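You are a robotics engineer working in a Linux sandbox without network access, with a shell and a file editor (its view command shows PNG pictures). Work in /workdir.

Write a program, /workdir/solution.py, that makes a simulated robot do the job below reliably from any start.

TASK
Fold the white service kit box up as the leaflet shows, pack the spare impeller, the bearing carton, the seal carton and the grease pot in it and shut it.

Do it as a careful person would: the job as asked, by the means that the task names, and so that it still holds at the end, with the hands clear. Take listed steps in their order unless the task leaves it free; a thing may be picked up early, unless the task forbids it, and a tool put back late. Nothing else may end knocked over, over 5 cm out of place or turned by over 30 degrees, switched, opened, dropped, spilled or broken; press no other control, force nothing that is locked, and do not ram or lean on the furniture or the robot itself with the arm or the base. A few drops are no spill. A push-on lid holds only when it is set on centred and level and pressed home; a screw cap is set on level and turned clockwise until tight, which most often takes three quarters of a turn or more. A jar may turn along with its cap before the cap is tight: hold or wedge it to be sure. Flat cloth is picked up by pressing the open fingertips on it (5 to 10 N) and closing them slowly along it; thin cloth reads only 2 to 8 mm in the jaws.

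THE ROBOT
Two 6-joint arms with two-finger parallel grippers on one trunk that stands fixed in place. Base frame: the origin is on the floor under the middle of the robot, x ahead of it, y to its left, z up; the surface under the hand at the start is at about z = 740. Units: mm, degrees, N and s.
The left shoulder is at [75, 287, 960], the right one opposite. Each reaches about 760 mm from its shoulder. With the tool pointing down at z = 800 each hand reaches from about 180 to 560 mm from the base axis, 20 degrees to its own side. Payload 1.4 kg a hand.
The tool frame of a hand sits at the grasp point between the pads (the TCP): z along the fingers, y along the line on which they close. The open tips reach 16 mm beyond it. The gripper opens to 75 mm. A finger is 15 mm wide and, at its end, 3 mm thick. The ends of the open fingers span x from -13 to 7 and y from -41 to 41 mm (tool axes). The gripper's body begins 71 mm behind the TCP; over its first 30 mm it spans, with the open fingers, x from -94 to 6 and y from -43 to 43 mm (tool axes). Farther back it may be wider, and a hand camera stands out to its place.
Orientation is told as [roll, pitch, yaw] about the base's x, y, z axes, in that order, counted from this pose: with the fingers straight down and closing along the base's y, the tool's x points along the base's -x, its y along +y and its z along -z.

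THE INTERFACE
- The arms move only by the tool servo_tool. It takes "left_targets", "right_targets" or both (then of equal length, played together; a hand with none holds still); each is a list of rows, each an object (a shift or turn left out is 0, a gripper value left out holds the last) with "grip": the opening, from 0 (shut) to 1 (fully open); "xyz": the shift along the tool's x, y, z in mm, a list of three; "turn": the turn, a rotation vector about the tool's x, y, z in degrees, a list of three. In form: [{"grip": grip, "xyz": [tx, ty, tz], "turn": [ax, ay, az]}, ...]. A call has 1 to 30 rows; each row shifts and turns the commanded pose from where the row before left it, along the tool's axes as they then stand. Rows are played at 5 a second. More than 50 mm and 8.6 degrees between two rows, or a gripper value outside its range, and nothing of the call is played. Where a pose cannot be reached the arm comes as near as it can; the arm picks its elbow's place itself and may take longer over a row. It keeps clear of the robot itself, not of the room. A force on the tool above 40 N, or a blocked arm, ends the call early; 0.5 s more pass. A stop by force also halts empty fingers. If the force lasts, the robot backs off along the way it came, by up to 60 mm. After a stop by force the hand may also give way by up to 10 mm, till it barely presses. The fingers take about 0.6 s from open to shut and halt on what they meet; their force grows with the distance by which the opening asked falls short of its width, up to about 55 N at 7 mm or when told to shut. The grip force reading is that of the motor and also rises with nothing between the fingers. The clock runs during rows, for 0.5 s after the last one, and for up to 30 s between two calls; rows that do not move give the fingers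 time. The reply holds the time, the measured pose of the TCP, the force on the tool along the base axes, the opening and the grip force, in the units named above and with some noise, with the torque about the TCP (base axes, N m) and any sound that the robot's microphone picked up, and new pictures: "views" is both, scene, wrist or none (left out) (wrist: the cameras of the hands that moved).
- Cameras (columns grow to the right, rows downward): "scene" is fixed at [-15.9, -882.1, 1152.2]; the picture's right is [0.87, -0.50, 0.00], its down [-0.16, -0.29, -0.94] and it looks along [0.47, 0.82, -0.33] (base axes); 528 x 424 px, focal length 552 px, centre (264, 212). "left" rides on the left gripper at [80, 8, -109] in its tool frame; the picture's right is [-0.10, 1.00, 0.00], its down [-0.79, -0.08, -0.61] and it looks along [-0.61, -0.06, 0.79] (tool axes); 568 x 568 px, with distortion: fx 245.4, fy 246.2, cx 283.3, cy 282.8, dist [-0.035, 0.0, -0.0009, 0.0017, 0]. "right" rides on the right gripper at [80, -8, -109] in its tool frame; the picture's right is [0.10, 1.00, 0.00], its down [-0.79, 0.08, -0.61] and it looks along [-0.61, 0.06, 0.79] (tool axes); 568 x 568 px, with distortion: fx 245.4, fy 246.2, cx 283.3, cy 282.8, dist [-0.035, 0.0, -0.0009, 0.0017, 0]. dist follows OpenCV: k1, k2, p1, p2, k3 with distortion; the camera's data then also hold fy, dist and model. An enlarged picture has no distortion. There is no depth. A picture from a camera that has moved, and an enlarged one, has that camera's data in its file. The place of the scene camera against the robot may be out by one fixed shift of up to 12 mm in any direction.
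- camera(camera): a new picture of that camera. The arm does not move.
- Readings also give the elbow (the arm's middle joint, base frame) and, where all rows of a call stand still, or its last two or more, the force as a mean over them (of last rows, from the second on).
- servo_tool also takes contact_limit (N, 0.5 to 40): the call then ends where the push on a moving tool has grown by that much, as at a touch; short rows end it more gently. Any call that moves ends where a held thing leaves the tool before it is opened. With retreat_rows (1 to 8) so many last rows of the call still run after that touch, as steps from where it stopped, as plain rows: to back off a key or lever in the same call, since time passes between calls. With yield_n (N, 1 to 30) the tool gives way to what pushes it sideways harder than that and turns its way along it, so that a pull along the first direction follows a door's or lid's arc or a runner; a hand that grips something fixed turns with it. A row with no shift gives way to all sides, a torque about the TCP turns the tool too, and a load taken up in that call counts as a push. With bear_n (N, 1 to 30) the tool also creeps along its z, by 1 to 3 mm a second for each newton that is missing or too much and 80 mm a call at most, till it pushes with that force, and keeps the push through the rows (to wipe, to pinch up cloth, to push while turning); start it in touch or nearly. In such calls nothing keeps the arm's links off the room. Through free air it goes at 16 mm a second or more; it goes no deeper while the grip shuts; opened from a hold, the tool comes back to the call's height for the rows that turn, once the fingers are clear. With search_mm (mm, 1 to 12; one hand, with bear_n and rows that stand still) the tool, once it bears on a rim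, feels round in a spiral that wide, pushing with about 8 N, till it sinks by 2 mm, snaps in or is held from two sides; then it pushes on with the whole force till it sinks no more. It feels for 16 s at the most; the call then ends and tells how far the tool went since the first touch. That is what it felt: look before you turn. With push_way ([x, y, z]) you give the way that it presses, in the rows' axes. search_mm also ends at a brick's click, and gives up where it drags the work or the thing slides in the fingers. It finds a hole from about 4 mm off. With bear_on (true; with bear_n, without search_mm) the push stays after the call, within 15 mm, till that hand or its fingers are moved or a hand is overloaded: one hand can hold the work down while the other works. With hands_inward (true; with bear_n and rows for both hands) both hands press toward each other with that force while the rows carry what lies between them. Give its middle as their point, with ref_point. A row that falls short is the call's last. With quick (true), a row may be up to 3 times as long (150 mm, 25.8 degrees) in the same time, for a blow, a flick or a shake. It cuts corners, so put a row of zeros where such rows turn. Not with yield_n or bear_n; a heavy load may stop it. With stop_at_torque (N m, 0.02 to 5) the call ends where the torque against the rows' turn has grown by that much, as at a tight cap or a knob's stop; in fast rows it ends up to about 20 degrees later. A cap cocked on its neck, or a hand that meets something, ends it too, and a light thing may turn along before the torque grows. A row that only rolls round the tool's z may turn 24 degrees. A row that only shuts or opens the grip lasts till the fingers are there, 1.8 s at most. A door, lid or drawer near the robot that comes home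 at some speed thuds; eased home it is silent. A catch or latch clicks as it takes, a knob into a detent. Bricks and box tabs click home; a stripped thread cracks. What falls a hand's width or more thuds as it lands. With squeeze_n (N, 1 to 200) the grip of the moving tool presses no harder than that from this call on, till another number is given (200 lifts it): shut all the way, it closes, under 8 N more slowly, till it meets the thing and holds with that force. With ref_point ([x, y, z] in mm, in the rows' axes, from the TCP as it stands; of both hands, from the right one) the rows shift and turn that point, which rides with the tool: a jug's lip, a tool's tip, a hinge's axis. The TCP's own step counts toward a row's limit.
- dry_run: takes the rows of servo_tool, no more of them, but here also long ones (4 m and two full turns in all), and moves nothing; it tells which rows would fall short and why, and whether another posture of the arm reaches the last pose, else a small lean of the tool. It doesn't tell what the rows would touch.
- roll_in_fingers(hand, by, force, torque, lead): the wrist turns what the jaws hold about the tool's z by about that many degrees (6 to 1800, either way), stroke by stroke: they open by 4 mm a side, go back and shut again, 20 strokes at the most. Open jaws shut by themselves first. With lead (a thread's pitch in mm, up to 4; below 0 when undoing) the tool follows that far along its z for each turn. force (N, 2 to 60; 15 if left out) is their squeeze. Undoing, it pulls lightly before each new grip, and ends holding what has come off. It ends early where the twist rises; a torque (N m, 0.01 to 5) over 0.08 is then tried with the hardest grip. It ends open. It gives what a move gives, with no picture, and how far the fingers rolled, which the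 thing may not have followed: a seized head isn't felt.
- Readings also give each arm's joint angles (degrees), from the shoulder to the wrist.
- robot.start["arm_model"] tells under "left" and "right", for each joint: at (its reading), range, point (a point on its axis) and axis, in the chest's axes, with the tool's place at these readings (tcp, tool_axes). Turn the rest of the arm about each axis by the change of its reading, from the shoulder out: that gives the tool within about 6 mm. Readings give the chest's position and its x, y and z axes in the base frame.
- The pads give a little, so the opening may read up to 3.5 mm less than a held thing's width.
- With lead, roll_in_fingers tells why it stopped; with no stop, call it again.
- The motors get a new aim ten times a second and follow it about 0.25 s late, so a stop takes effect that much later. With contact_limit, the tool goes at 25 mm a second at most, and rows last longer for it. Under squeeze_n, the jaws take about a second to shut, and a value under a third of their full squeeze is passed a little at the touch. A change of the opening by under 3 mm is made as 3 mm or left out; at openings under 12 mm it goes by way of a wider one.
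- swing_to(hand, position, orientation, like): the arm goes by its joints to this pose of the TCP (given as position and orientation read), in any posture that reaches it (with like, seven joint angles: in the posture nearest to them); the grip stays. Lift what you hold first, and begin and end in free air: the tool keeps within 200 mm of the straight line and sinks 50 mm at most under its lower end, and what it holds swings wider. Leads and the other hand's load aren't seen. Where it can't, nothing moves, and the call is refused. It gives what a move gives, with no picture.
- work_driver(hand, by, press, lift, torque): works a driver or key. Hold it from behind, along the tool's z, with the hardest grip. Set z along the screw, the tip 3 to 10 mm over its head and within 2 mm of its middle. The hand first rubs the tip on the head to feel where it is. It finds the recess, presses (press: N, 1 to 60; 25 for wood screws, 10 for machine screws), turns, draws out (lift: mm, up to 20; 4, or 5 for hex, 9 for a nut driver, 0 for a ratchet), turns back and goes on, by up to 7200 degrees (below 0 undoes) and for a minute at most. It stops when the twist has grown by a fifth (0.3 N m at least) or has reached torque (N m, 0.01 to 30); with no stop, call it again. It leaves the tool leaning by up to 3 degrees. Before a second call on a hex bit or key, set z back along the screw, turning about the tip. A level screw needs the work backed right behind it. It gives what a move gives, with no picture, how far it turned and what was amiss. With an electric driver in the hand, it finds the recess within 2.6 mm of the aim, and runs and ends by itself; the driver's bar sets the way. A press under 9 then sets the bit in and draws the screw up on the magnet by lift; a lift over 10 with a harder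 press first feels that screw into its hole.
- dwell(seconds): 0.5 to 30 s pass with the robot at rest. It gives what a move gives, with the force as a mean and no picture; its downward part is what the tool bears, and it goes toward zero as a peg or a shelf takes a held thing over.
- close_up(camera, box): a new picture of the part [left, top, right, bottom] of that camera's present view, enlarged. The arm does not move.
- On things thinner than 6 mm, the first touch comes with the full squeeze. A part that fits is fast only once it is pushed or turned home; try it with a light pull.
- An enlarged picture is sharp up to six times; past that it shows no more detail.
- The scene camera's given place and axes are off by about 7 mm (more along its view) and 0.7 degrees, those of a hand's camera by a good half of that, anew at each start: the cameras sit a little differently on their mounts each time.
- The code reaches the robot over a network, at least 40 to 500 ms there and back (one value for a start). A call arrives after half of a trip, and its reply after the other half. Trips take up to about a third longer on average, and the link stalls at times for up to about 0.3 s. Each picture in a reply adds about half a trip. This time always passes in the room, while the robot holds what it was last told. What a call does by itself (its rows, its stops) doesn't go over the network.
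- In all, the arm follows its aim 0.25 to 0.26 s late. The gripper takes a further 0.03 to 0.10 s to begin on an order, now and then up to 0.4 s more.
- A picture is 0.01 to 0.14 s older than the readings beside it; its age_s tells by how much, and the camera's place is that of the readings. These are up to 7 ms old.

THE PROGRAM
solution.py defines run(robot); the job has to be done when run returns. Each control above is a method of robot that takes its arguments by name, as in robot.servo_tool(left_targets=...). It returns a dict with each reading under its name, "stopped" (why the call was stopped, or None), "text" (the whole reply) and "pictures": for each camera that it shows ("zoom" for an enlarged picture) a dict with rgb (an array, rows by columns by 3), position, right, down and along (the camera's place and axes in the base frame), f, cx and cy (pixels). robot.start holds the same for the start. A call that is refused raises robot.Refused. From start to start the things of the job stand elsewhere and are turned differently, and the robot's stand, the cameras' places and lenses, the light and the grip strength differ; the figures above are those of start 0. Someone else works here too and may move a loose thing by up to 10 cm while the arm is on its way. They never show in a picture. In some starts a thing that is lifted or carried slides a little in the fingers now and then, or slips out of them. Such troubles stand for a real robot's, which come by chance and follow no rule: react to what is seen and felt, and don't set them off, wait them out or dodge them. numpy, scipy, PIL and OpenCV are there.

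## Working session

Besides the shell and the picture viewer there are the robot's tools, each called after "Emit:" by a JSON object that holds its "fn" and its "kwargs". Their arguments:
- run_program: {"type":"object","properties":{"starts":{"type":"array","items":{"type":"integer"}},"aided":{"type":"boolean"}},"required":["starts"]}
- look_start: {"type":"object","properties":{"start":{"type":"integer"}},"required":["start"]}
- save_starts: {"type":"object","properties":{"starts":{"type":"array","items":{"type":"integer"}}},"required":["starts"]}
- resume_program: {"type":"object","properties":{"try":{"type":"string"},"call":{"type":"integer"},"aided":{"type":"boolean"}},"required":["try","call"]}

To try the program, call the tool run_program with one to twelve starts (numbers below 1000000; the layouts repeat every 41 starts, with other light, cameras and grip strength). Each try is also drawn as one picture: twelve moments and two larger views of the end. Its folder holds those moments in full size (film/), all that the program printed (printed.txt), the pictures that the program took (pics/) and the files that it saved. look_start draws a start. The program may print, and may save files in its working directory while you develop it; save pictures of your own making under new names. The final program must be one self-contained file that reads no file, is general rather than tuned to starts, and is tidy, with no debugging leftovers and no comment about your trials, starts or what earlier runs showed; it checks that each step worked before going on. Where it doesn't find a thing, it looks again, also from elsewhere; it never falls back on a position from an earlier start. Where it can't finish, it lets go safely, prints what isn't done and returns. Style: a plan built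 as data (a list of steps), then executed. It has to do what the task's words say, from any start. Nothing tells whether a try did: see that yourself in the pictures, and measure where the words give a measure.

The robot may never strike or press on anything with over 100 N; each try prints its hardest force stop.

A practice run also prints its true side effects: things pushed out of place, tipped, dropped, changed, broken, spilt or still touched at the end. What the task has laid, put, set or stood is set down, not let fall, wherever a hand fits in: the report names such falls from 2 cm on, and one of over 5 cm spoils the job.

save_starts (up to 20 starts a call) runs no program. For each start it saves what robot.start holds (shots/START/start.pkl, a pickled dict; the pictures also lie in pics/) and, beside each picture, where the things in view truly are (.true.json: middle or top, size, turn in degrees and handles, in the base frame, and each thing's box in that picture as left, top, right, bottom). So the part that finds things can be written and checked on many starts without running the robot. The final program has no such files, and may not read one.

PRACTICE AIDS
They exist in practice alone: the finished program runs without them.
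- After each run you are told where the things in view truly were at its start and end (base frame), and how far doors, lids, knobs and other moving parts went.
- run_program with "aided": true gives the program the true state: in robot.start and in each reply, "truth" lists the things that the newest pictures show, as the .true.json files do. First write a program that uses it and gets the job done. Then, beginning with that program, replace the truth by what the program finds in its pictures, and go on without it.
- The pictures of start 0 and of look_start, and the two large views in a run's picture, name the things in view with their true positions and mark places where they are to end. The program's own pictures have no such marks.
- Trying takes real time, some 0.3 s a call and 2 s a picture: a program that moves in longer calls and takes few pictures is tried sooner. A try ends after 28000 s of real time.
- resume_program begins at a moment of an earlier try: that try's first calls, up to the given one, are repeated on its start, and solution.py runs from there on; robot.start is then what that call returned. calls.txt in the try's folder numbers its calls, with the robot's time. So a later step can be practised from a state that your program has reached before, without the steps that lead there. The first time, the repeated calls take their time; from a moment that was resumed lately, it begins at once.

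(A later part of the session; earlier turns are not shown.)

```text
truly, at the start (base frame, mm): white service kit box middle [479.0, 188.0, 741.0], turned -178.0 degrees; spare impeller middle [293.0, 406.0, 749.0], turned -26.0 degrees; white service kit box inside top [479.0, 187.0, 743.0], turned -178.0 degrees; bearing carton middle [635.0, 452.0, 748.0], turned 75.0 degrees; seal carton middle [363.0, -293.0, 749.0], turned 83.0 degrees; grease pot middle [584.0, -229.0, 749.0], turned -80.0 degrees; white service kit box right front ear middle [352.0, 295.0, 741.0], turned to -0.0 degrees (shut 90.0, open 0.0); white service kit box right side middle [357.0, 183.0, 741.0], turned to 0.0 degrees (shut 90.0, open 0.0); white service kit box right lid wing middle [377.0, -39.0, 741.0], turned to 0.0 degrees (shut 90.0, open 0.0); white service kit box front wall middle [474.0, 300.0, 741.0], turned to -0.0 degrees (shut 90.0, open 0.0); white service kit box wall top middle [473.0, 329.0, 741.0], turned to -0.0 degrees (shut 90.0, open 0.0); white service kit box inner wall middle [472.0, 358.0, 741.0], turned to -0.0 degrees (shut 90.0, open 0.0); white service kit box right back ear middle [362.0, 71.0, 741.0], turned to 0.0 degrees (shut 90.0, open 0.0); white service kit box lid middle [488.0, -31.0, 741.0], turned to 0.0 degrees (shut 90.0, open 0.0); white service kit box left front ear middle [596.0, 306.0, 741.0], turned to -0.0 degrees (shut 90.0, open 0.0); white service kit box back wall middle [484.0, 76.0, 741.0], turned to -0.0 degrees (shut 90.0, open 0.0)
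truly, at the end (base frame, mm): white service kit box middle [386.0, 38.0, 741.0], turned -176.0 degrees; spare impeller middle [424.0, 67.0, 752.0], turned 124.0 degrees; white service kit box inside top [386.0, 36.0, 743.0], turned -176.0 degrees; bearing carton middle [333.0, 62.0, 751.0], turned 93.0 degrees; seal carton middle [433.0, 8.0, 752.0], turned 94.0 degrees; white service kit box wall top middle [380.0, 121.0, 793.0], turned to 85.5 degrees (shut 90.0, open 0.0); white service kit box front wall middle [380.0, 125.0, 767.0], turned to 89.5 degrees (shut 90.0, open 0.0); white service kit box inner wall middle [381.0, 118.0, 768.0], turned to 93.8 degrees (shut 90.0, open 0.0); white service kit box lid flap middle [381.0, 113.0, 766.0], turned to 85.3 degrees (shut 90.0, open 0.0); white service kit box right back ear middle [324.0, -50.0, 767.0], turned to 89.5 degrees (shut 90.0, open 0.0); white service kit box right side middle [290.0, 31.0, 767.0], turned to 89.6 degrees (shut 90.0, open 0.0); white service kit box right lid wing middle [294.0, 27.0, 770.0], turned to 88.0 degrees (shut 90.0, open 0.0); white service kit box lid middle [387.0, 31.0, 790.0], turned to 94.3 degrees (shut 90.0, open 0.0); white service kit box back wall middle [392.0, -49.0, 767.0], turned to 87.6 degrees (shut 90.0, open 0.0); white service kit box left back ear middle [460.0, -40.0, 767.0], turned to 89.5 degrees (shut 90.0, open 0.0); white service kit box left lid wing middle [479.0, 40.0, 770.0], turned to 88.1 degrees (shut 90.0, open 0.0)
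truly, parts that move: white service kit box right front ear turns from 90 (shut) to 0 (open) degrees: -0 at the start, -11.8 to 154.8 on the way, 89.6 at the end; white service kit box right side turns from 90 (shut) to 0 (open) degrees: 0 at the start, 0 to 140.3 on the way, 89.6 at the end; white service kit box right lid wing turns from 90 (shut) to 0 (open) degrees: 0 at the start, 0 to 150.2 on the way, 88 at the end; white service kit box front wall turns from 90 (shut) to 0 (open) degrees: -0 at the start, -0.1 to 91 on the way, 89.5 at the end; white service kit box wall top turns from 90 (shut) to 0 (open) degrees: -0 at the start, -0.2 to 97.4 on the way, 85.5 at the end; white service kit box inner wall turns from 90 (shut) to 0 (open) degrees: -0 at the start, -0 to 113.7 on the way, 93.8 at the end; white service kit box right back ear turns from 90 (shut) to 0 (open) degrees: 0 at the start, -11.8 to 154.3 on the way, 89.5 at the end; white service kit box lid turns from 90 (shut) to 0 (open) degrees: 0 at the start, -0.9 to 94.3 on the way, 94.3 at the end

start 10: the program ran to its end; ended at 1344 s after 568 calls; force stops 0; side effects: none; picture: runs/085_start10/film.png
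truly, at the start (base frame, mm): white service kit box middle [537.0, 98.0, 741.0], turned -170.0 degrees; spare impeller middle [498.0, 389.0, 749.0], turned -104.0 degrees; white service kit box inside top [537.0, 96.0, 743.0], turned -170.0 degrees; bearing carton middle [607.0, 359.0, 748.0], turned 131.0 degrees; seal carton middle [410.0, -272.0, 749.0], turned 172.0 degrees; grease pot middle [481.0, -371.0, 749.0], turned -26.0 degrees; white service kit box right front ear middle [397.0, 188.0, 741.0], turned to -0.0 degrees (shut 90.0, open 0.0); white service kit box right side middle [416.0, 77.0, 741.0], turned to 0.0 degrees (shut 90.0, open 0.0); white service kit box wall top middle [513.0, 237.0, 741.0], turned to -0.0 degrees (shut 90.0, open 0.0); white service kit box front wall middle [518.0, 208.0, 741.0], turned to -0.0 degrees (shut 90.0, open 0.0); white service kit box inner wall middle [508.0, 265.0, 741.0], turned to -0.0 degrees (shut 90.0, open 0.0); white service kit box right back ear middle [436.0, -33.0, 741.0], turned to 0.0 degrees (shut 90.0, open 0.0); white service kit box right lid wing middle [464.0, -141.0, 741.0], turned to 0.0 degrees (shut 90.0, open 0.0); white service kit box left front ear middle [638.0, 229.0, 741.0], turned to -0.0 degrees (shut 90.0, open 0.0); white service kit box back wall middle [556.0, -13.0, 741.0], turned to -0.0 degrees (shut 90.0, open 0.0); white service kit box left side middle [657.0, 119.0, 741.0], turned to 0.0 degrees (shut 90.0, open 0.0)
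truly, at the end (base frame, mm): white service kit box middle [420.0, 20.0, 741.0], turned 160.0 degrees; spare impeller middle [498.0, 389.0, 749.0], turned -104.0 degrees; white service kit box inside top [420.0, 18.0, 743.0], turned 160.0 degrees; bearing carton middle [370.0, 463.0, 748.0], turned -179.0 degrees; seal carton middle [333.0, -472.0, 749.0], turned -1.0 degrees; grease pot middle [454.0, -467.0, 749.0], turned 125.0 degrees; white service kit box lid flap middle [378.0, -93.0, 964.0], turned to -1.1 degrees (shut 90.0, open 0.0); white service kit box lid middle [378.0, -93.0, 861.0], turned to 41.5 degrees (shut 90.0, open 0.0); white service kit box right lid wing middle [274.0, -54.0, 865.0], turned to 0.2 degrees (shut 90.0, open 0.0); white service kit box left lid wing middle [483.0, -132.0, 865.0], turned to 1.0 degrees (shut 90.0, open 0.0); white service kit box wall top middle [449.0, 98.0, 793.0], turned to 81.7 degrees (shut 90.0, open 0.0); white service kit box right side middle [330.0, 53.0, 767.0], turned to 90.3 degrees (shut 90.0, open 0.0); white service kit box back wall middle [384.0, -78.0, 761.0], turned to 48.7 degrees (shut 90.0, open 0.0); white service kit box front wall middle [451.0, 101.0, 767.0], turned to 89.5 degrees (shut 90.0, open 0.0); white service kit box right back ear middle [328.0, -35.0, 767.0], turned to 90.0 degrees (shut 90.0, open 0.0); white service kit box left back ear middle [455.0, -82.0, 767.0], turned to 90.0 degrees (shut 90.0, open 0.0)
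truly, parts that move: white service kit box right front ear turns from 90 (shut) to 0 (open) degrees: -0 at the start, -12.1 to 154.7 on the way, 89.6 at the end; white service kit box right side turns from 90 (shut) to 0 (open) degrees: 0 at the start, 0 to 140.4 on the way, 90.3 at the end; white service kit box wall top turns from 90 (shut) to 0 (open) degrees: -0 at the start, -0.8 to 97.1 on the way, 81.7 at the end; white service kit box front wall turns from 90 (shut) to 0 (open) degrees: -0 at the start, -0.1 to 91.9 on the way, 89.5 at the end; white service kit box inner wall turns from 90 (shut) to 0 (open) degrees: -0 at the start, -0.5 to 112.2 on the way, 97.4 at the end; white service kit box right back ear turns from 90 (shut) to 0 (open) degrees: 0 at the start, -12.1 to 154.6 on the way, 90 at the end; white service kit box right lid wing turns from 90 (shut) to 0 (open) degrees: 0 at the start, 0 to 0.3 on the way, 0.2 at the end; white service kit box left front ear turns from 90 (shut) to 0 (open) degrees: -0 at the start, -16.3 to 153.3 on the way, 89.6 at the end

start 11: the program ran to its end; ended at 1691 s after 704 calls; force stops 0; side effects: none; picture: runs/085_start11/film.png
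truly, at the start (base frame, mm): white service kit box middle [368.0, -59.0, 741.0], turned 167.0 degrees; spare impeller middle [573.0, 204.0, 749.0], turned -109.0 degrees; white service kit box inside top [367.0, -60.0, 743.0], turned 167.0 degrees; bearing carton middle [398.0, 228.0, 748.0], turned 168.0 degrees; seal carton middle [252.0, -504.0, 749.0], turned -125.0 degrees; grease pot middle [454.0, -420.0, 749.0], turned -11.0 degrees; white service kit box back wall middle [343.0, -168.0, 741.0], turned to -0.0 degrees (shut 90.0, open 0.0); white service kit box lid middle [320.0, -273.0, 741.0], turned to 0.0 degrees (shut 90.0, open 0.0); white service kit box right lid wing middle [210.0, -252.0, 741.0], turned to 0.0 degrees (shut 90.0, open 0.0); white service kit box left lid wing middle [428.0, -300.0, 741.0], turned to 0.0 degrees (shut 90.0, open 0.0); white service kit box right back ear middle [224.0, -141.0, 741.0], turned to 0.0 degrees (shut 90.0, open 0.0); white service kit box left back ear middle [462.0, -195.0, 741.0], turned to 0.0 degrees (shut 90.0, open 0.0); white service kit box lid flap middle [298.0, -373.0, 741.0], turned to 0.0 degrees (shut 90.0, open 0.0); white service kit box right side middle [249.0, -32.0, 741.0], turned to 0.0 degrees (shut 90.0, open 0.0); white service kit box left side middle [487.0, -85.0, 741.0], turned to 0.0 degrees (shut 90.0, open 0.0); white service kit box front wall middle [392.0, 51.0, 741.0], turned to -0.0 degrees (shut 90.0, open 0.0)
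truly, at the end (base frame, mm): white service kit box middle [391.0, 42.0, 741.0], turned -176.0 degrees; spare impeller middle [342.0, 77.0, 752.0], turned -162.0 degrees; white service kit box inside top [392.0, 40.0, 743.0], turned -176.0 degrees; bearing carton middle [430.0, 86.0, 751.0], turned 5.0 degrees; white service kit box wall top middle [386.0, 125.0, 793.0], turned to 82.5 degrees (shut 90.0, open 0.0); white service kit box front wall middle [386.0, 129.0, 767.0], turned to 89.5 degrees (shut 90.0, open 0.0); white service kit box inner wall middle [386.0, 122.0, 768.0], turned to 96.6 degrees (shut 90.0, open 0.0); white service kit box lid flap middle [387.0, 117.0, 765.0], turned to 85.1 degrees (shut 90.0, open 0.0); white service kit box right back ear middle [329.0, -46.0, 767.0], turned to 89.5 degrees (shut 90.0, open 0.0); white service kit box right side middle [295.0, 36.0, 767.0], turned to 90.8 degrees (shut 90.0, open 0.0); white service kit box right lid wing middle [299.0, 32.0, 769.0], turned to 88.1 degrees (shut 90.0, open 0.0); white service kit box lid middle [392.0, 35.0, 789.0], turned to 94.7 degrees (shut 90.0, open 0.0); white service kit box back wall middle [397.0, -45.0, 767.0], turned to 87.6 degrees (shut 90.0, open 0.0); white service kit box left back ear middle [464.0, -37.0, 767.0], turned to 89.5 degrees (shut 90.0, open 0.0); white service kit box left side middle [487.0, 48.0, 767.0], turned to 90.8 degrees (shut 90.0, open 0.0); white service kit box left lid wing middle [484.0, 43.0, 769.0], turned to 88.1 degrees (shut 90.0, open 0.0)
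truly, parts that move: white service kit box back wall turns from 90 (shut) to 0 (open) degrees: -0 at the start, -1.4 to 90.5 on the way, 87.6 at the end; white service kit box lid turns from 90 (shut) to 0 (open) degrees: 0 at the start, -0.9 to 94.7 on the way, 94.7 at the end; white service kit box right lid wing turns from 90 (shut) to 0 (open) degrees: 0 at the start, 0 to 149.8 on the way, 88.1 at the end; white service kit box left lid wing turns from 90 (shut) to 0 (open) degrees: 0 at the start, -0.5 to 150.9 on the way, 88.1 at the end; white service kit box right back ear turns from 90 (shut) to 0 (open) degrees: 0 at the start, -13.1 to 155.1 on the way, 89.5 at the end; white service kit box left back ear turns from 90 (shut) to 0 (open) degrees: 0 at the start, -20.8 to 153 on the way, 89.5 at the end; white service kit box lid flap turns from 90 (shut) to 0 (open) degrees: 0 at the start, -15.4 to 99 on the way, 85.1 at the end; white service kit box right side turns from 90 (shut) to 0 (open) degrees: 0 at the start, 0 to 140.9 on the way, 90.8 at the end

start 14: the program ran to its end; ended at 2100 s after 1002 calls; force stops 0; side effects: none; picture: runs/085_start14/film.png
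truly, at the start (base frame, mm): white service kit box middle [460.0, 13.0, 741.0], turned -169.0 degrees; spare impeller middle [481.0, 412.0, 749.0], turned -16.0 degrees; white service kit box inside top [461.0, 11.0, 743.0], turned -169.0 degrees; bearing carton middle [620.0, 283.0, 748.0], turned -97.0 degrees; seal carton middle [593.0, -372.0, 749.0], turned 50.0 degrees; grease pot middle [341.0, -362.0, 749.0], turned 20.0 degrees; white service kit box right back ear middle [363.0, -121.0, 741.0], turned to 0.0 degrees (shut 90.0, open 0.0); white service kit box right lid wing middle [394.0, -227.0, 741.0], turned to 0.0 degrees (shut 90.0, open 0.0); white service kit box right side middle [341.0, -11.0, 741.0], turned to 0.0 degrees (shut 90.0, open 0.0); white service kit box back wall middle [483.0, -97.0, 741.0], turned to -0.0 degrees (shut 90.0, open 0.0); white service kit box lid middle [503.0, -202.0, 741.0], turned to 0.0 degrees (shut 90.0, open 0.0); white service kit box right front ear middle [319.0, 99.0, 741.0], turned to -0.0 degrees (shut 90.0, open 0.0); white service kit box lid flap middle [524.0, -303.0, 741.0], turned to 0.0 degrees (shut 90.0, open 0.0); white service kit box front wall middle [438.0, 123.0, 741.0], turned to -0.0 degrees (shut 90.0, open 0.0); white service kit box left back ear middle [602.0, -73.0, 741.0], turned to 0.0 degrees (shut 90.0, open 0.0); white service kit box inner wall middle [427.0, 179.0, 741.0], turned to -0.0 degrees (shut 90.0, open 0.0)
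truly, at the end (base frame, mm): white service kit box middle [397.0, 155.0, 741.0], turned -179.0 degrees; spare impeller middle [430.0, 186.0, 752.0], turned -75.0 degrees; white service kit box inside top [397.0, 154.0, 743.0], turned -179.0 degrees; bearing carton middle [344.0, 173.0, 751.0], turned -180.0 degrees; seal carton middle [346.0, 120.0, 752.0], turned 89.0 degrees; grease pot middle [438.0, 124.0, 752.0], turned 44.0 degrees; white service kit box wall top middle [396.0, 239.0, 793.0], turned to 81.0 degrees (shut 90.0, open 0.0); white service kit box front wall middle [396.0, 242.0, 767.0], turned to 89.5 degrees (shut 90.0, open 0.0); white service kit box inner wall middle [396.0, 235.0, 768.0], turned to 98.1 degrees (shut 90.0, open 0.0); white service kit box right side middle [300.0, 154.0, 767.0], turned to 88.7 degrees (shut 90.0, open 0.0); white service kit box right lid wing middle [302.0, 48.0, 866.0], turned to 75.5 degrees (shut 90.0, open 0.0); white service kit box lid flap middle [400.0, 23.0, 964.0], turned to -5.0 degrees (shut 90.0, open 0.0); white service kit box lid middle [399.0, 31.0, 862.0], turned to 37.3 degrees (shut 90.0, open 0.0); white service kit box right back ear middle [330.0, 72.0, 768.0], turned to 91.5 degrees (shut 90.0, open 0.0); white service kit box left side middle [494.0, 157.0, 767.0], turned to 89.0 degrees (shut 90.0, open 0.0); white service kit box left lid wing middle [492.0, 52.0, 866.0], turned to 88.1 degrees (shut 90.0, open 0.0)
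truly, parts that move: white service kit box right back ear turns from 90 (shut) to 0 (open) degrees: 0 at the start, -13.7 to 155.9 on the way, 91.5 at the end; white service kit box right lid wing turns from 90 (shut) to 0 (open) degrees: 0 at the start, 0 to 147.3 on the way, 75.5 at the end; white service kit box right side turns from 90 (shut) to 0 (open) degrees: 0 at the start, 0 to 141.2 on the way, 88.7 at the end; white service kit box back wall turns from 90 (shut) to 0 (open) degrees: -0 at the start, -1.5 to 91.4 on the way, 49.4 at the end; white service kit box lid turns from 90 (shut) to 0 (open) degrees: 0 at the start, -0.6 to 74.4 on the way, 37.3 at the end; white service kit box right front ear turns from 90 (shut) to 0 (open) degrees: -0 at the start, -13.7 to 154 on the way, 89.9 at the end; white service kit box lid flap turns from 90 (shut) to 0 (open) degrees: 0 at the start, -35.9 to 94.7 on the way, -5 at the end; white service kit box front wall turns from 90 (shut) to 0 (open) degrees: -0 at the start, -0 to 92.2 on the way, 89.5 at the end
```

```bash
cd /workdir; dev/tr 085 260
```

```text
== 085_start0
== 085_start10
 #117 fold right side up: 147[RS=10] 188[RS=21] 229[RS=83]
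 #556 fold left wing in: 556:there is no place for box at which 558[BW=49 FL=-1 IW=97/85 LID=42] 558:there is no place for box at which 560[BW=49 FL=-1 IW=97/85 LID=42] 560:there is no place for box …  LID=42] 566:there is no place for box at which 568[BW=49 FL=-1 IW=97/85 LID=42] FAILED
== 085_start11
 #270 fold left back ear in: 288[LBE=78 LS=77] 306[LBE=84 LS=77] 336[LBE=91 LS=83]
== 085_start14
 #647 shut lid: 693[BW=50 FL=-5/0 IW=92/98 LID=42/40] 705[BW=49 FL=-5/-0 IW=92/98 LID=42] 754[BW=49 FL=-6/-1 IW=92/98 LID=37/40] 754:box can't be made out 766[BW=49 FL=-6/-8 IW=92/98 LID=37 … =76/86] 955[BW=48 LID=38 RW=76/86 WT=82/90] 1002[BW=49 FL=-5/-1 LID=37 RW=76/86] FAILED
== 085_start2
 #193 fold right front ear in: 223[RFE=83 RS=83] 240[RFE=86 RS=82]x2 280[RS=86/82] 298[RFE=90 RS=85]
 #470 fold back wall up: 479:box is not where it was 488[BW=19 LID=-2 WT=80/89] 497:box is not where it was 506[BW=20/23 LID=-2/-5 WT=80/88] 528[BW=49 LID=42 WT=80/88]
== 085_start3
 #31 lift right side: ODD75 stopped in row 5 (right hand): the force 75:stopped in row 5 (right hand): for 91[RS=0] 135[RS=10]
== 085_start30
== 085_start5
 #31 lift right side: 41:stopped in row 5 (left hand): held 50[RS=0] 110[RS=7]
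 #469 fold left wing in: 481[BW=47 IW=97/87 LID=39 WT=82/87] 503[BW=48 FL=-1/3 IW=97/87 LID=37] 525[BW=44 FL=-1/3 IW=97/87 LID=38] 548[BW=43 FL=-1/2 IW=97/87 LID=37]
 #724 pack grease pot: 748[IW=98/87 WT=82/87]x3
== 085_start6
 #33 lift right side: 102:box can't be made out 114[RS=0] 114:box can't be made out 126[RS=0] 126:box can't be made out 156[RS=7/0] 156:box can't be made out 168[RS=7/0] 168:box can't be made out … as 524[RS=22/0] 524:box can't be made out 536[RS=22/0] 536:box can't be made out FAILED
== 085_start7
== 085_start8
== 085_start9
 #396 fold left wing in: 408[BW=47 LID=41 WT=81/88] 431[BW=49 FL=-4/-2 LID=38 LW=88/77] 453[BW=48 FL=-4/-10 LID=39 LW=90/78] 465[BW=47 FL=-4/-9 LID=39 LW=90/78] 487[BW=46 FL=-4/-8 LID=39 LW=90/87]
```

```bash
cd /workdir; cat src/p2_sight.py
```

```text
# --------------------------------------------------------------------------- seeing

def rim_samples():
    """Points along the panels' rims: place, outward normal, panel and whether the rim is cut."""
    rims = []
    for i, panel in enumerate(PANELS):
        for k, (a, b) in enumerate(zip(panel.corners, np.roll(panel.corners, -1, 0))):
            rims.append((a, b, panel.normals[k], i, k not in panel.creases))
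    for s in (-1, 1):
        rims.append(([36 * s, -77.1, CARD / 2], [70 * s, -77.1, CARD / 2], -Y, 0, True))
    samples = []
    for a, b, normal, i, cut in rims:
        a, b = np.array(a, float), np.array(b, float)
        count = int((norm(b - a) - 3) / 5)
        for t in (np.arange(count) + 0.8) / (count + 0.6):
            p = a + (b - a) * t
            on_tab = PANELS[i].name == "inner wall" and p[1] < -192 and 33 < abs(p[0]) < 73
            if not on_tab:
                samples.append((p, normal, i, cut))
    return [np.array(column) for column in zip(*samples)]


def lineage():
    """For each panel, the creases that move it."""
    table = np.zeros((len(PANELS), len(PANELS)), bool)
    for i, panel in enumerate(PANELS[1:], 1):
        table[i] = table[INDEX[panel.parent]]
        table[i, i] = True
    return table


RIM, RIM_NORMAL, RIM_PANEL, RIM_CUT = rim_samples()
MOVED_BY = lineage()


def tints(rgb):
    """Colours as red against green, blue against green and brightness, in logarithms."""
    red, green, blue = parts(np.log(rgb + 6))
    return np.stack([red - green, blue - green, (red + green + blue) / 3], -1)


COLOURS = {     # tests on a pixel's tints, counted from those of the table
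    "table": lambda red, blue, light: (abs(red) < 0.08) & (abs(blue) < 0.08) & (abs(light + 0.12) < 0.58),
    "card": lambda red, blue, light: (abs(red - 0.17) < 0.15) & (abs(blue + 0.19) < 0.17) & (red - blue > 0.15) & (light > -0.2),
    "black": lambda red, blue, light: (light + blue - red < -0.75) & (abs(red - 0.1) < 0.25) & (blue > -0.4),
    "green": lambda red, blue, light: (red < -0.2) & (blue < -0.25),
    "orange": lambda red, blue, light: (red > 0.4) & (blue < -0.5),
    "red": lambda red, blue, light: (red > 0.5) & (blue > -0.4)}


class View:
    """A picture with its camera's place."""

    def __init__(self, picture):
        self.rgb = np.asarray(picture["rgb"], np.float32)
        self.eye = np.array(picture["position"], float)
        self.axes = np.c_[picture["right"], picture["down"], picture["along"]]
        self.focal = np.array([picture["f"], picture.get("fy", picture["f"])])
        self.centre = np.array([picture["cx"], picture["cy"]])
        self.dist = picture.get("dist", [0] * 5)
        self.size = np.array(self.rgb.shape[1::-1])
        self.arms = None        # the pixels that the arms may cover
        self.source = None      # the camera's name, the link angles and the camera's stated mount
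        self.table = None       # the table's tints in this camera
        self.masks = {}

    @cached_property
    def red(self):
        return gaussian_filter(self.rgb[..., 0], 0.6)

    @cached_property
    def bright(self):
        return max(np.percentile(self.red, 97), 120)

    def mask(self, colour):
        if colour not in self.masks:
            shades = tints(cv2.GaussianBlur(self.rgb, (0, 0), 0.8)) - self.table
            self.masks.update({name: test(*parts(shades)) for name, test in COLOURS.items()})
        return self.masks[colour]

    def at(self, image, points):
        """An image's values where these points show, and 0 where they don't."""
        pixels = np.clip(self.project(points) + 0.5, 0, self.size - 1).astype(int)
        return image[pixels[..., 1], pixels[..., 0]] * self.shows(points)

    def table_tints(self):
        """The table is the bluest large thing ahead of the robot."""
        points = grid(range(340, 700, 10), range(-500, 500, 10), TABLE)
        rgb = np.stack([self.at(self.rgb[..., k], points).ravel() for k in range(3)], 1)
        shades = tints(rgb[rgb.max(1) > 80])
        blue = shades[:, 1] - shades[:, 0]
        return np.median(shades[(blue >= np.percentile(blue, 70)) & (blue <= np.percentile(blue, 95))], 0)

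    def project(self, points):
        d = (points - self.eye) @ self.axes
        x, y = parts(d[..., :2] / np.maximum(d[..., 2:], 1))
        k1, k2, p1, p2, _ = self.dist
        rr = np.minimum(x * x + y * y, 4)
        gain = 1 + k1 * rr + k2 * rr * rr
        bent = [x * gain + 2 * p1 * x * y + p2 * (rr + 2 * x * x), y * gain + p1 * (rr + 2 * y * y) + 2 * p2 * x * y]
        return np.stack(bent, -1) * self.focal + self.centre

    def rays(self, pixels):
        matrix = np.array([[self.focal[0], 0, self.centre[0]], [0, self.focal[1], self.centre[1]], [0, 0, 1]])
        xy = cv2.undistortPoints(np.array(pixels, float).reshape(-1, 1, 2), matrix, np.array(self.dist, float))[:, 0]
        return np.c_[xy, np.ones(len(xy))] @ self.axes.T

    def on_level(self, pixels, z):
        rays = self.rays(pixels)
        return self.eye + rays * ((z - self.eye[2]) / rays[:, 2:])

    def shows(self, points, border=0):
        d, pixels = points - self.eye, self.project(points)
        ahead = d @ self.axes[:, 2] > np.maximum(20, 0.5 * norm(d))
        return ahead & (pixels > border).all(-1) & (pixels < self.size - 1 - border).all(-1)

    def mark_arms(self, segments, cell=8):
        pixels = grid(*(np.arange(cell / 2, size + cell / 2, cell) for size in self.size[::-1]), 0)[..., 1::-1]
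        rays = unit(self.rays(pixels))
        lengths = (self.eye[2] - TABLE) / np.maximum(-rays[:, 2:], 0.25)
        ends = self.eye + np.stack([35 * rays, lengths * rays], 1)
        covered = (segment_gaps(ends[:, None, None], segments) < RADII + 4).any((1, 2)).reshape(pixels.shape[:2])
        self.arms = covered.repeat(cell, 0).repeat(cell, 1)[:self.size[1], :self.size[0]]

    def window(self, points, spare):
        """The square part of the picture that shows these points with some mm to spare."""
        pixels = np.clip(self.project(points[:, None] + spare * np.r_[np.eye(3), -np.eye(3)]).reshape(-1, 2), 0, self.size)
        width = np.clip(np.ptp(pixels, axis=0).max(), 95, self.size.min())
        corner = np.clip((pixels.min(0) + pixels.max(0) - width) / 2, 0, self.size - width)
        return [*corner, *corner + width]


def search_box(views, box, xs, ys, yaws):
    """The place, among these, at which the box's shape covers the most card and the least table."""
    flat = grid(range(-168, 169, 24), range(-216, 370, 24), CARD / 2).reshape(-1, 3)
    gaps = Box((0, 0, 0), 0 * box.angles).distances(flat + TABLE * Z)
    inside = np.array([box.point(p, PANELS[i].name) for p, i in zip(flat, gaps.argmin(0))])[gaps.min(0) < 0]
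    around = box.point(grid(range(-180, 181, 20), range(-230, 380, 20), 0).reshape(-1, 3))
    around = around[abs(box.distances(around).min(0) - 20) < 12]
    places = grid(xs, ys, yaws).reshape(-1, 3)
    scores = np.zeros(len(places))
    for view in views:
        evidence = cv2.GaussianBlur(view.mask("card") - view.mask("table").astype(np.float32), (0, 0), 2)
        bare = around[np.isinf(box.hits(view.eye, around)).all(0)]
        local, signs = box.local(np.r_[inside, bare]), np.r_[np.ones(len(inside)), -2 * np.ones(len(bare))]
        for yaw in yaws:
            chosen = places[:, 2] == yaw
            points = local @ turn(Z, yaw).T + (places[chosen] * [1, 1, 0] + TABLE * Z)[:, None]
            scores[chosen] += view.at(evidence, points) @ signs
    return places[scores.argmax()]


def find_box(views, box, yaws, reach=220):
    """The box's rough place, from a coarse search and a finer one."""
    steps = np.arange(-reach, reach + 1, 20)
    x, y, yaw = search_box(views, box, box.place[0] + steps, box.place[1] + steps, yaws)
    steps = np.arange(-4, 5)
    return search_box(views, box, x + 5 * steps, y + 5 * steps, yaw + 1.5 * steps)


def bare_table(views, points):
    """Whether any of the views shows the table at these points."""
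    return np.any([view.at(view.mask("table"), points) for view in views], 0)


def find_bench(views, box):
    """Find the table's near edge and the leaflet's foot where the bare table ends."""
    cell = 4
    points = grid(np.arange(100, 1000, cell), np.arange(-640, 641, cell), TABLE)
    blank = box.distances(points.reshape(-1, 3)).min(0).reshape(points.shape[:2]) < 8
    bare = bare_table(views, points)
    share = bare[:, abs(points[0, :, 1]) < 480].mean(1)
    edge = max(range(6, 80), key=lambda i: share[i:i + 3].sum() - share[i - 6:i].sum())
    half = LEAFLET_WIDTH / 2
    outside = np.r_[grid((-18, -6), np.linspace(-half, half, 20), 0).reshape(-1, 3),
                    grid((10, 30, 50), (-half - 10, half + 10), 0).reshape(-1, 3)]
    inside = grid((6, 20, 50), np.linspace(8 - half, half - 8, 20), 0).reshape(-1, 3)
    places, best = grid(np.arange(480, 860, cell), np.arange(-300, 301, 10), TABLE).reshape(-1, 3), (-np.inf,)
    for yaw in range(-30, 31, 2):
        cells = ((places[:, None] + np.r_[outside, inside] @ turn(Z, yaw).T - points[0, 0]) / cell + 0.5).astype(int)
        free = (bare | blank)[np.minimum(cells[..., 0], len(bare) - 1), cells[..., 1]]
        scores = free[:, :len(outside)].sum(1) - free[:, len(outside):].sum(1)
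        best = max(best, (scores.max(), *places[scores.argmax(), :2], yaw))
    roomy = cv2.erode(bare.astype(np.uint8), np.ones((21, 21)), borderValue=0)[::6, ::6] > 0
    return Bench(points[edge, 0, 0], np.array(best[1:], float), points[::6, ::6][roomy])


def find_item(views, item, bench, box):
    """Where the views agree on a patch of the item's colour and size on table or card, or None."""
    cell = 4
    points = grid(np.arange(bench.edge - 60, 900, cell), np.arange(-700, 701, cell), TABLE + (item.foot + item.height) / 2)
    distance = norm(grid(range(-14, 15), range(-14, 15), 0)) * cell
    disc, ring = (part / part.sum() for part in (distance < 0.45 * item.width, abs(distance - item.width / 2 - 22) < 6))
    scores = 0
    for view in views:
        own, table, card = (view.at(view.mask(colour) & ~view.arms, points).astype(np.float32) for colour in (item.colour, "table", "card"))
        patch = np.maximum(cv2.filter2D(own, -1, disc - 1.5 * ring), 0)
        scores += patch * cv2.filter2D(table + card, -1, ring) - 0.5 * cv2.filter2D(table, -1, disc)
    borne = (points[..., 0] > bench.edge) | (abs(box.local(points)[..., :2]) < PANEL["base"].outline.max(0)).all(-1)
    hopeful = (scores > 0.15) & borne & (bench.leaflet_room(points) > 0)
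    points, scores = points[hopeful], scores[hopeful]
    standing = [box.corners([name])[:, 2].max() > TABLE + 12 for name in INDEX]
    scores[(box.distances(points)[standing] < 0.4 * item.width).any(0)] *= 0.1      # shadows lie there
    for place in item.missed:
        scores[norm(points - place) < 30] *= 0.3
    return points[scores.argmax()] * [1, 1, 0] + TABLE * Z if len(points) else None


def fit_item(view, item):
    """Fit an item's outline to a patch of its colour near where it should be; None if that fails."""
    view, scale = copy(view), view.focal[0] / norm(item.place - view.eye)
    ring = item.place + np.array([(45 * cosd(a), 45 * sind(a), 0) for a in range(0, 360, 5)])
    shade = (tints(view.rgb) - view.table * [1, 1, 0]) @ [-1, 1, 1]
    around = np.percentile(view.at(shade, ring), 60)
    for lighter in (0.2, -0.05, 0.45, 0.7) if item.colour == "black" else (0.2,):       # black is told from what lies round it
        view.table, view.masks = np.r_[view.table[:2], around + lighter], {}
        patch = (view.mask(item.colour) & ~view.arms).astype(np.uint8)
        patch = cv2.morphologyEx(patch, cv2.MORPH_OPEN, np.ones((int(scale) + 1,) * 2))
        for gap in (10, 2):
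            count, labels, stats, middles = cv2.connectedComponentsWithStats(cv2.dilate(patch, np.ones((int(gap * scale),) * 2)))
            off = norm(middles - view.project(item.place + Z * item.height / 2)) / scale
            near = [k for k in range(1, count) if off[k] < 45 and stats[k, cv2.CC_STAT_AREA] > ((10 + gap) * scale) ** 2]
            for group in [near] * (len(near) > 1) + near:
                seen = fit_outline(view, item, np.argwhere(np.isin(labels, group) & (patch > 0))[:, ::-1])
                if seen is not None:
                    return seen
    return None


def fit_outline(view, item, pixels):
    """The item as it has to lie for its outline to wrap these pixels, or None if it can't."""
    scale, ways = view.focal[0] / norm(item.place - view.eye), np.array([(cosd(a), sind(a)) for a in range(0, 360, 10)])
    extents = (pixels @ ways.T).max(0)

    def placed(x):
        return replace(item, place=np.array([x[0], x[1], item.place[2]]), yaw=x[2])

    def misses(x):
        return ((view.project(placed(x).corners()) @ ways.T).max(0) - extents) / scale - x[3]

    middle = view.on_level(pixels.mean(0), item.place[2] + item.height / 2)[0]
    fit = min((least_squares(misses, [*middle[:2], yaw, 0], loss="soft_l1") for yaw in (1, 31, 61)), key=lambda fit: fit.cost)
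    return placed(fit.x) if abs(fit.x[3]) < 3.5 and np.std(fit.fun) < 2.5 else None


@dataclass
class Rims:
    """Points of the panels' rims that a picture should show."""
    index: np.ndarray
    points: np.ndarray
    out: np.ndarray         # the way off the panel
    along: np.ndarray
    thickness: np.ndarray   # of the cut face as seen, mm
    lit: np.ndarray         # whether the panel's face looks up, and so is brighter than all beside it


def visible_rims(view, box, chosen):
    """Those of the chosen rim points at which the shade should change."""
    index = np.flatnonzero(chosen)
    panels, cut = RIM_PANEL[index], RIM_CUT[index]
    turns = box.turns[panels]
    points, out = apply(turns, RIM[index]) + box.shifts[panels], apply(turns, RIM_NORMAL[index])
    inner = np.sign(((view.eye - box.shifts) * box.turns[:, :, 2]).sum(1))[:, None]
    faces = box.turns[:, :, 2] * inner
    points = points + (faces[panels] - out * inner[panels] * ~cut[:, None]) * CARD / 2
    sight, distance = unit(view.eye - points), norm(view.eye - points)
    facing, thickness = (sight * faces[panels]).sum(1), np.maximum((sight * out).sum(1), 0) * CARD * cut
    seen = view.shows(points, 8) & (facing > 0.17) & ~view.at(view.arms, points)
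    seen &= box.hits(view.eye, points - 2 * out).min(0) > 1 - 2 / distance
    behind = box.hits(view.eye, points + 3.5 * unit(out - sight * (sight * out).sum(1)[:, None]))
    unlike = np.isinf(behind.min(0)) | (abs(faces[behind.argmin(0), 2] - faces[panels, 2]) > 0.5)
    seen &= unlike | (thickness * view.focal[0] / distance > 0.9) | (cut & (panels == 0))
    return Rims(*(a[seen] for a in (index, points, out, cross(turns[:, :, 2], out), thickness, faces[panels, 2] > 0.8)))


def rim_steps(view, rims, reach):
    """Look across each rim for the change of shade: pixel normal, offset of the change and whether there is one.

    The picture gets darker where a cut face begins, or brighter where it ends."""
    pixels = view.project(rims.points)
    tangent = unit(view.project(rims.points + rims.along) - pixels)
    normal = tangent[:, ::-1] * [1, -1]
    normal *= np.sign(((view.project(rims.points + rims.out) - pixels) * normal).sum(1))[:, None]
    span = int(np.ceil(reach.max())) + 2
    offsets = np.arange(-2 * span, 2 * span + 1) / 2

    def drops(skip):
        spots = pixels[:, None] + normal[:, None] * (offsets + skip[:, None])[..., None]
        red = np.mean([map_coordinates(view.red, parts(spots + way * tangent[:, None])[::-1], order=1, mode="nearest") for way in (-1.5, 0, 1.5)], 0)
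        return (red[:, :-4] - red[:, 4:]) / (np.maximum(red[:, :-4], red[:, 4:]) + 20), red[:, :-4]

    (darker, inner), (beyond, _) = drops(0 * rims.thickness), drops(rims.thickness * view.focal[0] / norm(rims.points - view.eye))
    step = np.where(rims.lit[:, None], darker * (inner > 0.55 * view.bright), np.maximum(darker, 0) - np.minimum(beyond, 0))
    offsets = offsets[2:-2]
    best = (np.minimum(step, 0.3 + 0.1 * step) * np.exp(-(offsets / reach[:, None]) ** 2)
            * (abs(offsets) <= reach[:, None])).argmax(1)
    rows = np.arange(len(best))
    for _ in range(2):
        best = np.clip(best, 1, len(offsets) - 2)
        best = best - 1 + np.stack([step[rows, best + k] for k in (-1, 0, 1)]).argmax(0)
    best = np.clip(best, 1, len(offsets) - 2)
    a, b, c = (step[rows, best + k] for k in (-1, 0, 1))
    return normal, offsets[best] + np.clip(0.25 * (a - c) / (a - 2 * b + c - 1e-6), -0.5, 0.5), b > np.where(rims.lit, 0.1, 0.07)


def moved_rims(creases):
    return MOVED_BY[:, [INDEX[name] for name in creases]].any(1)[RIM_PANEL]


def rim_score(views, box, creases):
    """How well the rims that these creases move match the pictures."""
    score = 0.0
    for view in views:
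        rims = visible_rims(view, box, moved_rims(creases))
        if len(rims.index):
            reach = np.maximum(2, 2.2 * view.focal[0] / norm(rims.points - view.eye))
            _, offset, found = rim_steps(view, rims, reach)
            score += (found * np.clip(1.1 - 0.5 * (offset / reach) ** 2, 0, 1) - 0.45).sum()
            score -= (view.at(view.mask("table"), rims.points - 6 * rims.out) * np.where(rims.lit, 1, 0.3)).sum()
    return score


def find_shape(views, boxes, creases):
    """Starting from each of these shapes, turn crease after crease to where the most rim shows.

    A crease is also turned against its parent's, which shifts the panels beyond it without turning them."""
    moves = []
    for turns in (np.arange(-120, 121, 3), np.arange(-6, 6.1, 1.5)):
        for name in sorted(creases, key=INDEX.get):
            parent = PANEL[name].parent
            moves.append(({name: 1}, turns))
            if parent in creases and PANEL[name].axis @ PANEL[parent].axis > 0.9 and min(PANEL[name].width, PANEL[parent].width) > 20:
                moves.append(({parent: -1, name: 1}, np.arange(-12, 12.1, 1.5)))
    found = []
    for start in boxes:
        def score(bent, names):
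            return rim_score(views, bent, names) - np.minimum(((bent.angles - start.angles) / 10) ** 2, 7).sum()
        box = start
        for senses, turns in moves:
            shapes = ({name: box.angle(name) + sense * by for name, sense in senses.items()} for by in turns)
            box = max([box] + [box.folded(shape) for shape in shapes if all(-22 < angle < 122 for angle in shape.values())],
                      key=lambda bent: score(bent, senses))
        found.append((score(box, creases), box))
    return max(found, key=lambda entry: entry[0])[1]


ARM_SPREAD = [0.6, 0.7, 0.8, 1.8, 1.5, 2.8,     # joint offsets, degrees
              2, 2, 2, 0.6, 1.2,                # shift and tilt of the shoulder
              3, 3, 3.5, 0.3, 0.3, 0.3]         # shift and turn of the camera on its mount
SLOT = {"left": slice(0, 17), "right": slice(17, 34), "scene": slice(34, 40)}
PLACE, ANGLES = slice(40, 43), slice(43, 43 + len(PANELS))
SILHOUETTE_TIP = np.array([3.7, FULL_OPENING / 2 + 2.5, TIP])


class Belief:
    """A Kalman filter over the errors of the arms and cameras and the state of the box."""

    def __init__(self):
        self.x = np.zeros(ANGLES.stop)
        self.cov = np.diag(np.r_[ARM_SPREAD * 2, [9] * 3, [0.7] * 3, [8, 8, 3], [0.03] * len(PANELS)] ** 2)

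    @property
    def box(self):
        return Box(self.x[PLACE], self.x[ANGLES])

    def loosen(self, index, value, spread):
        if value is not None:
            self.x[index] = value
        self.cov[index, :] = self.cov[:, index] = 0
        self.cov[index, index] = spread ** 2

    def expect(self, name, angle, spread):
        self.loosen(ANGLES.start + INDEX[name], angle, spread)

    def nudged(self, shift, yaw):
        """The box may have slid by about this much."""
        self.cov[PLACE, PLACE] += np.diag([shift, shift, yaw]) ** 2

    def true_pose(self, hand, q, x=None):
        """Where the tool is when the links stand at the angles q, offsets aside."""
        errors = (self.x if x is None else x)[SLOT[hand]]
        p, axes = chain(hand, q + errors[:6])[:2]
        tilt = spin([*errors[9:11], 0])
        return shoulder(hand) + errors[6:9] + tilt @ (p - shoulder(hand)), tilt @ axes

    def link_angles(self, hand, p, axes):
        """The inverse of true_pose."""
        errors = self.x[SLOT[hand]]
        tilt = spin([*errors[9:11], 0])
        return joints_for(hand, shoulder(hand) + (p - shoulder(hand) - errors[6:9]) @ tilt, tilt.T @ axes) - errors[:6]

    def camera(self, name, q, mount, x):
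        """A camera's true place and axes; mount is its stated pose on the tool or in the room."""
        errors = x[SLOT[name]][-6:]
        p, axes = (np.zeros(3), np.eye(3)) if name == "scene" else self.true_pose(name, q, x)
        return p + axes @ (mount[0] + errors[:3]), axes @ spin(errors[3:]) @ mount[1]

    def absorb(self, jacobian, prior, change, information):
        """Take in a fit whose parameters had this prior covariance and moved by `change`."""
        gain = self.cov @ jacobian.T
        self.x += gain @ np.linalg.solve(prior, change)
        self.cov -= gain @ np.linalg.solve(np.eye(len(prior)) + information @ prior, information) @ gain.T
        self.cov = (self.cov + self.cov.T) / 2

    def see_fingers(self, view):
        """The two open fingertips in the hand's own picture tell how its camera sits."""
        hand, _, mount = view.source
        dark = cv2.morphologyEx((view.rgb.max(2) < 100).astype(np.uint8), cv2.MORPH_OPEN, np.ones((5, 5)))
        labels = cv2.connectedComponents(dark)[1]
        local = copy(view)

        def pixels(x):
            errors = x[SLOT[hand]][-6:]
            local.eye, local.axes = mount[0] + errors[:3], spin(errors[3:]) @ mount[1]
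            return local.project(SILHOUETTE_TIP * [[1, -1, 1], [1, 1, 1]]).ravel()

        found, middle = [], view.size[0] // 2
        for half, left in ((labels[:, :middle], 0), (labels[:, middle:], middle)):
            root = half[-5][half[-5] > 0]
            if not len(root):
                return False
            rows, columns = np.nonzero(half == np.bincount(root).argmax())
            found += [columns[rows <= rows.min() + 4].mean() + left, rows.min() - 0.5]
        miss = found - pixels(self.x)
        jacobian = np.array([pixels(self.x + 0.01 * e) - pixels(self.x) for e in np.eye(len(self.x))]).T * 100
        total = jacobian @ self.cov @ jacobian.T + np.eye(4) * 1.5 ** 2
        if miss @ np.linalg.solve(total, miss) > 25:
            return False
        gain = self.cov @ jacobian.T @ np.linalg.inv(total)
        self.x += gain @ miss
        self.cov -= gain @ jacobian @ self.cov
        return True

    def see_box(self, view, unsure=()):
        """Fit the box's rims to a picture, but for those that unsure creases move.

        Returns the share of them that was found, or None if hardly any is in view."""
        name, q, mount = view.source
        eye, axes = self.camera(name, q, mount, self.x)
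        jacobian = np.zeros((9 + len(PANELS), len(self.x)))
        jacobian[6:, PLACE.start:] = np.eye(3 + len(PANELS))
        for i in range(SLOT[name].start, SLOT[name].stop):
            moved = self.camera(name, q, mount, self.x + 0.01 * np.eye(len(self.x))[i])
            jacobian[:6, i] = np.r_[moved[0] - eye, rotvec(moved[1] @ axes.T)] * 100
        noise = np.r_[[0.5] * 3, [0.12] * 3, [0.02] * 3, [0.02] * len(PANELS)] ** 2
        prior = jacobian @ self.cov @ jacobian.T + np.diag(noise)
        start = np.r_[np.zeros(6), self.x[PLACE.start:]]
        y, spread, inverse = start.copy(), prior, np.linalg.inv(prior)
        for share in (0.3, 0.4, 0.5, 0.6, 1, 1, 1):
            view.eye, view.axes = eye + y[:3], spin(y[3:6]) @ axes
            box = Box(y[6:9], y[9:])
            rims = visible_rims(view, box, ~moved_rims(unsure))
            index, points = rims.index, rims.points
            if len(index) < 12:
                return None
            pixels = view.project(points)
            gradient = np.stack([view.project(points + 0.1 * e) - pixels for e in np.eye(3)], -1) * 10
            motion = np.einsum("nij,nkj->nki", gradient, self.rim_motion(view, box, index, points))
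            tangent = unit(view.project(points + rims.along) - pixels)
            across = np.einsum("nki,ni->nk", motion, tangent[:, ::-1] * [1, -1])
            doubt = np.sqrt(np.einsum("nk,kl,nl->n", across, spread, across))
            scale = np.maximum(norm(gradient[:, 0]), 1)
            normal, offset, found = rim_steps(view, rims, np.clip(2.5 * doubt + 1.5 * scale, 3, 45))
            across = np.einsum("nki,ni->nk", motion, normal)
            sigma = scale * np.where(RIM_CUT[index], np.where(rims.lit, 0.9, 1.4), 2.5)
            move = np.zeros(len(y))
            for width in (3, 1.5, 0.8, 0.5, 0.4):
                miss = (offset - across @ move) / (0.5 * sigma + 0.5 * doubt * max(width - 0.5, 0))
                weight = found / sigma ** 2 / (1 + miss ** 2) ** 2
                information = across.T @ (across * weight[:, None])
                move = np.linalg.solve(information + inverse, across.T @ (weight * offset) + inverse @ (start - y))
            y += move
            spread = (1 - share) ** 2 * spread + np.linalg.inv(information + inverse)
        good = found & (abs(offset - across @ move) < 0.9 * sigma)
        view.marks = points, good, index, offset / scale
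        worth = np.where(RIM_CUT[index], 1, 0.25)       # a crease shows only where the light falls well
        if worth @ good >= max(10, 0.45 * worth.sum()):
            self.absorb(jacobian, prior, y - start, information)
        return worth @ good / worth.sum() if worth.sum() > 15 else None

    @staticmethod
    def rim_motion(view, box, index, points):
        """How rim points move against the camera with each parameter of the fit."""
        count, degree = len(points), np.pi / 180
        hinges = np.array([box.point(panel.hinge, panel.name) for panel in PANELS])
        axes = np.array([box.way(panel.axis, panel.name) for panel in PANELS])
        return np.concatenate([
            np.broadcast_to(-np.eye(3), (count, 3, 3)),
            -cross(np.eye(3)[None], (points - view.eye)[:, None]) * degree,
            np.broadcast_to(np.eye(3)[:2], (count, 2, 3)),
            cross(Z, points - box.origin)[:, None] * degree,
            cross(axes[None], points[:, None] - hinges) * degree * MOVED_BY[RIM_PANEL[index]][..., None]], 1)
```

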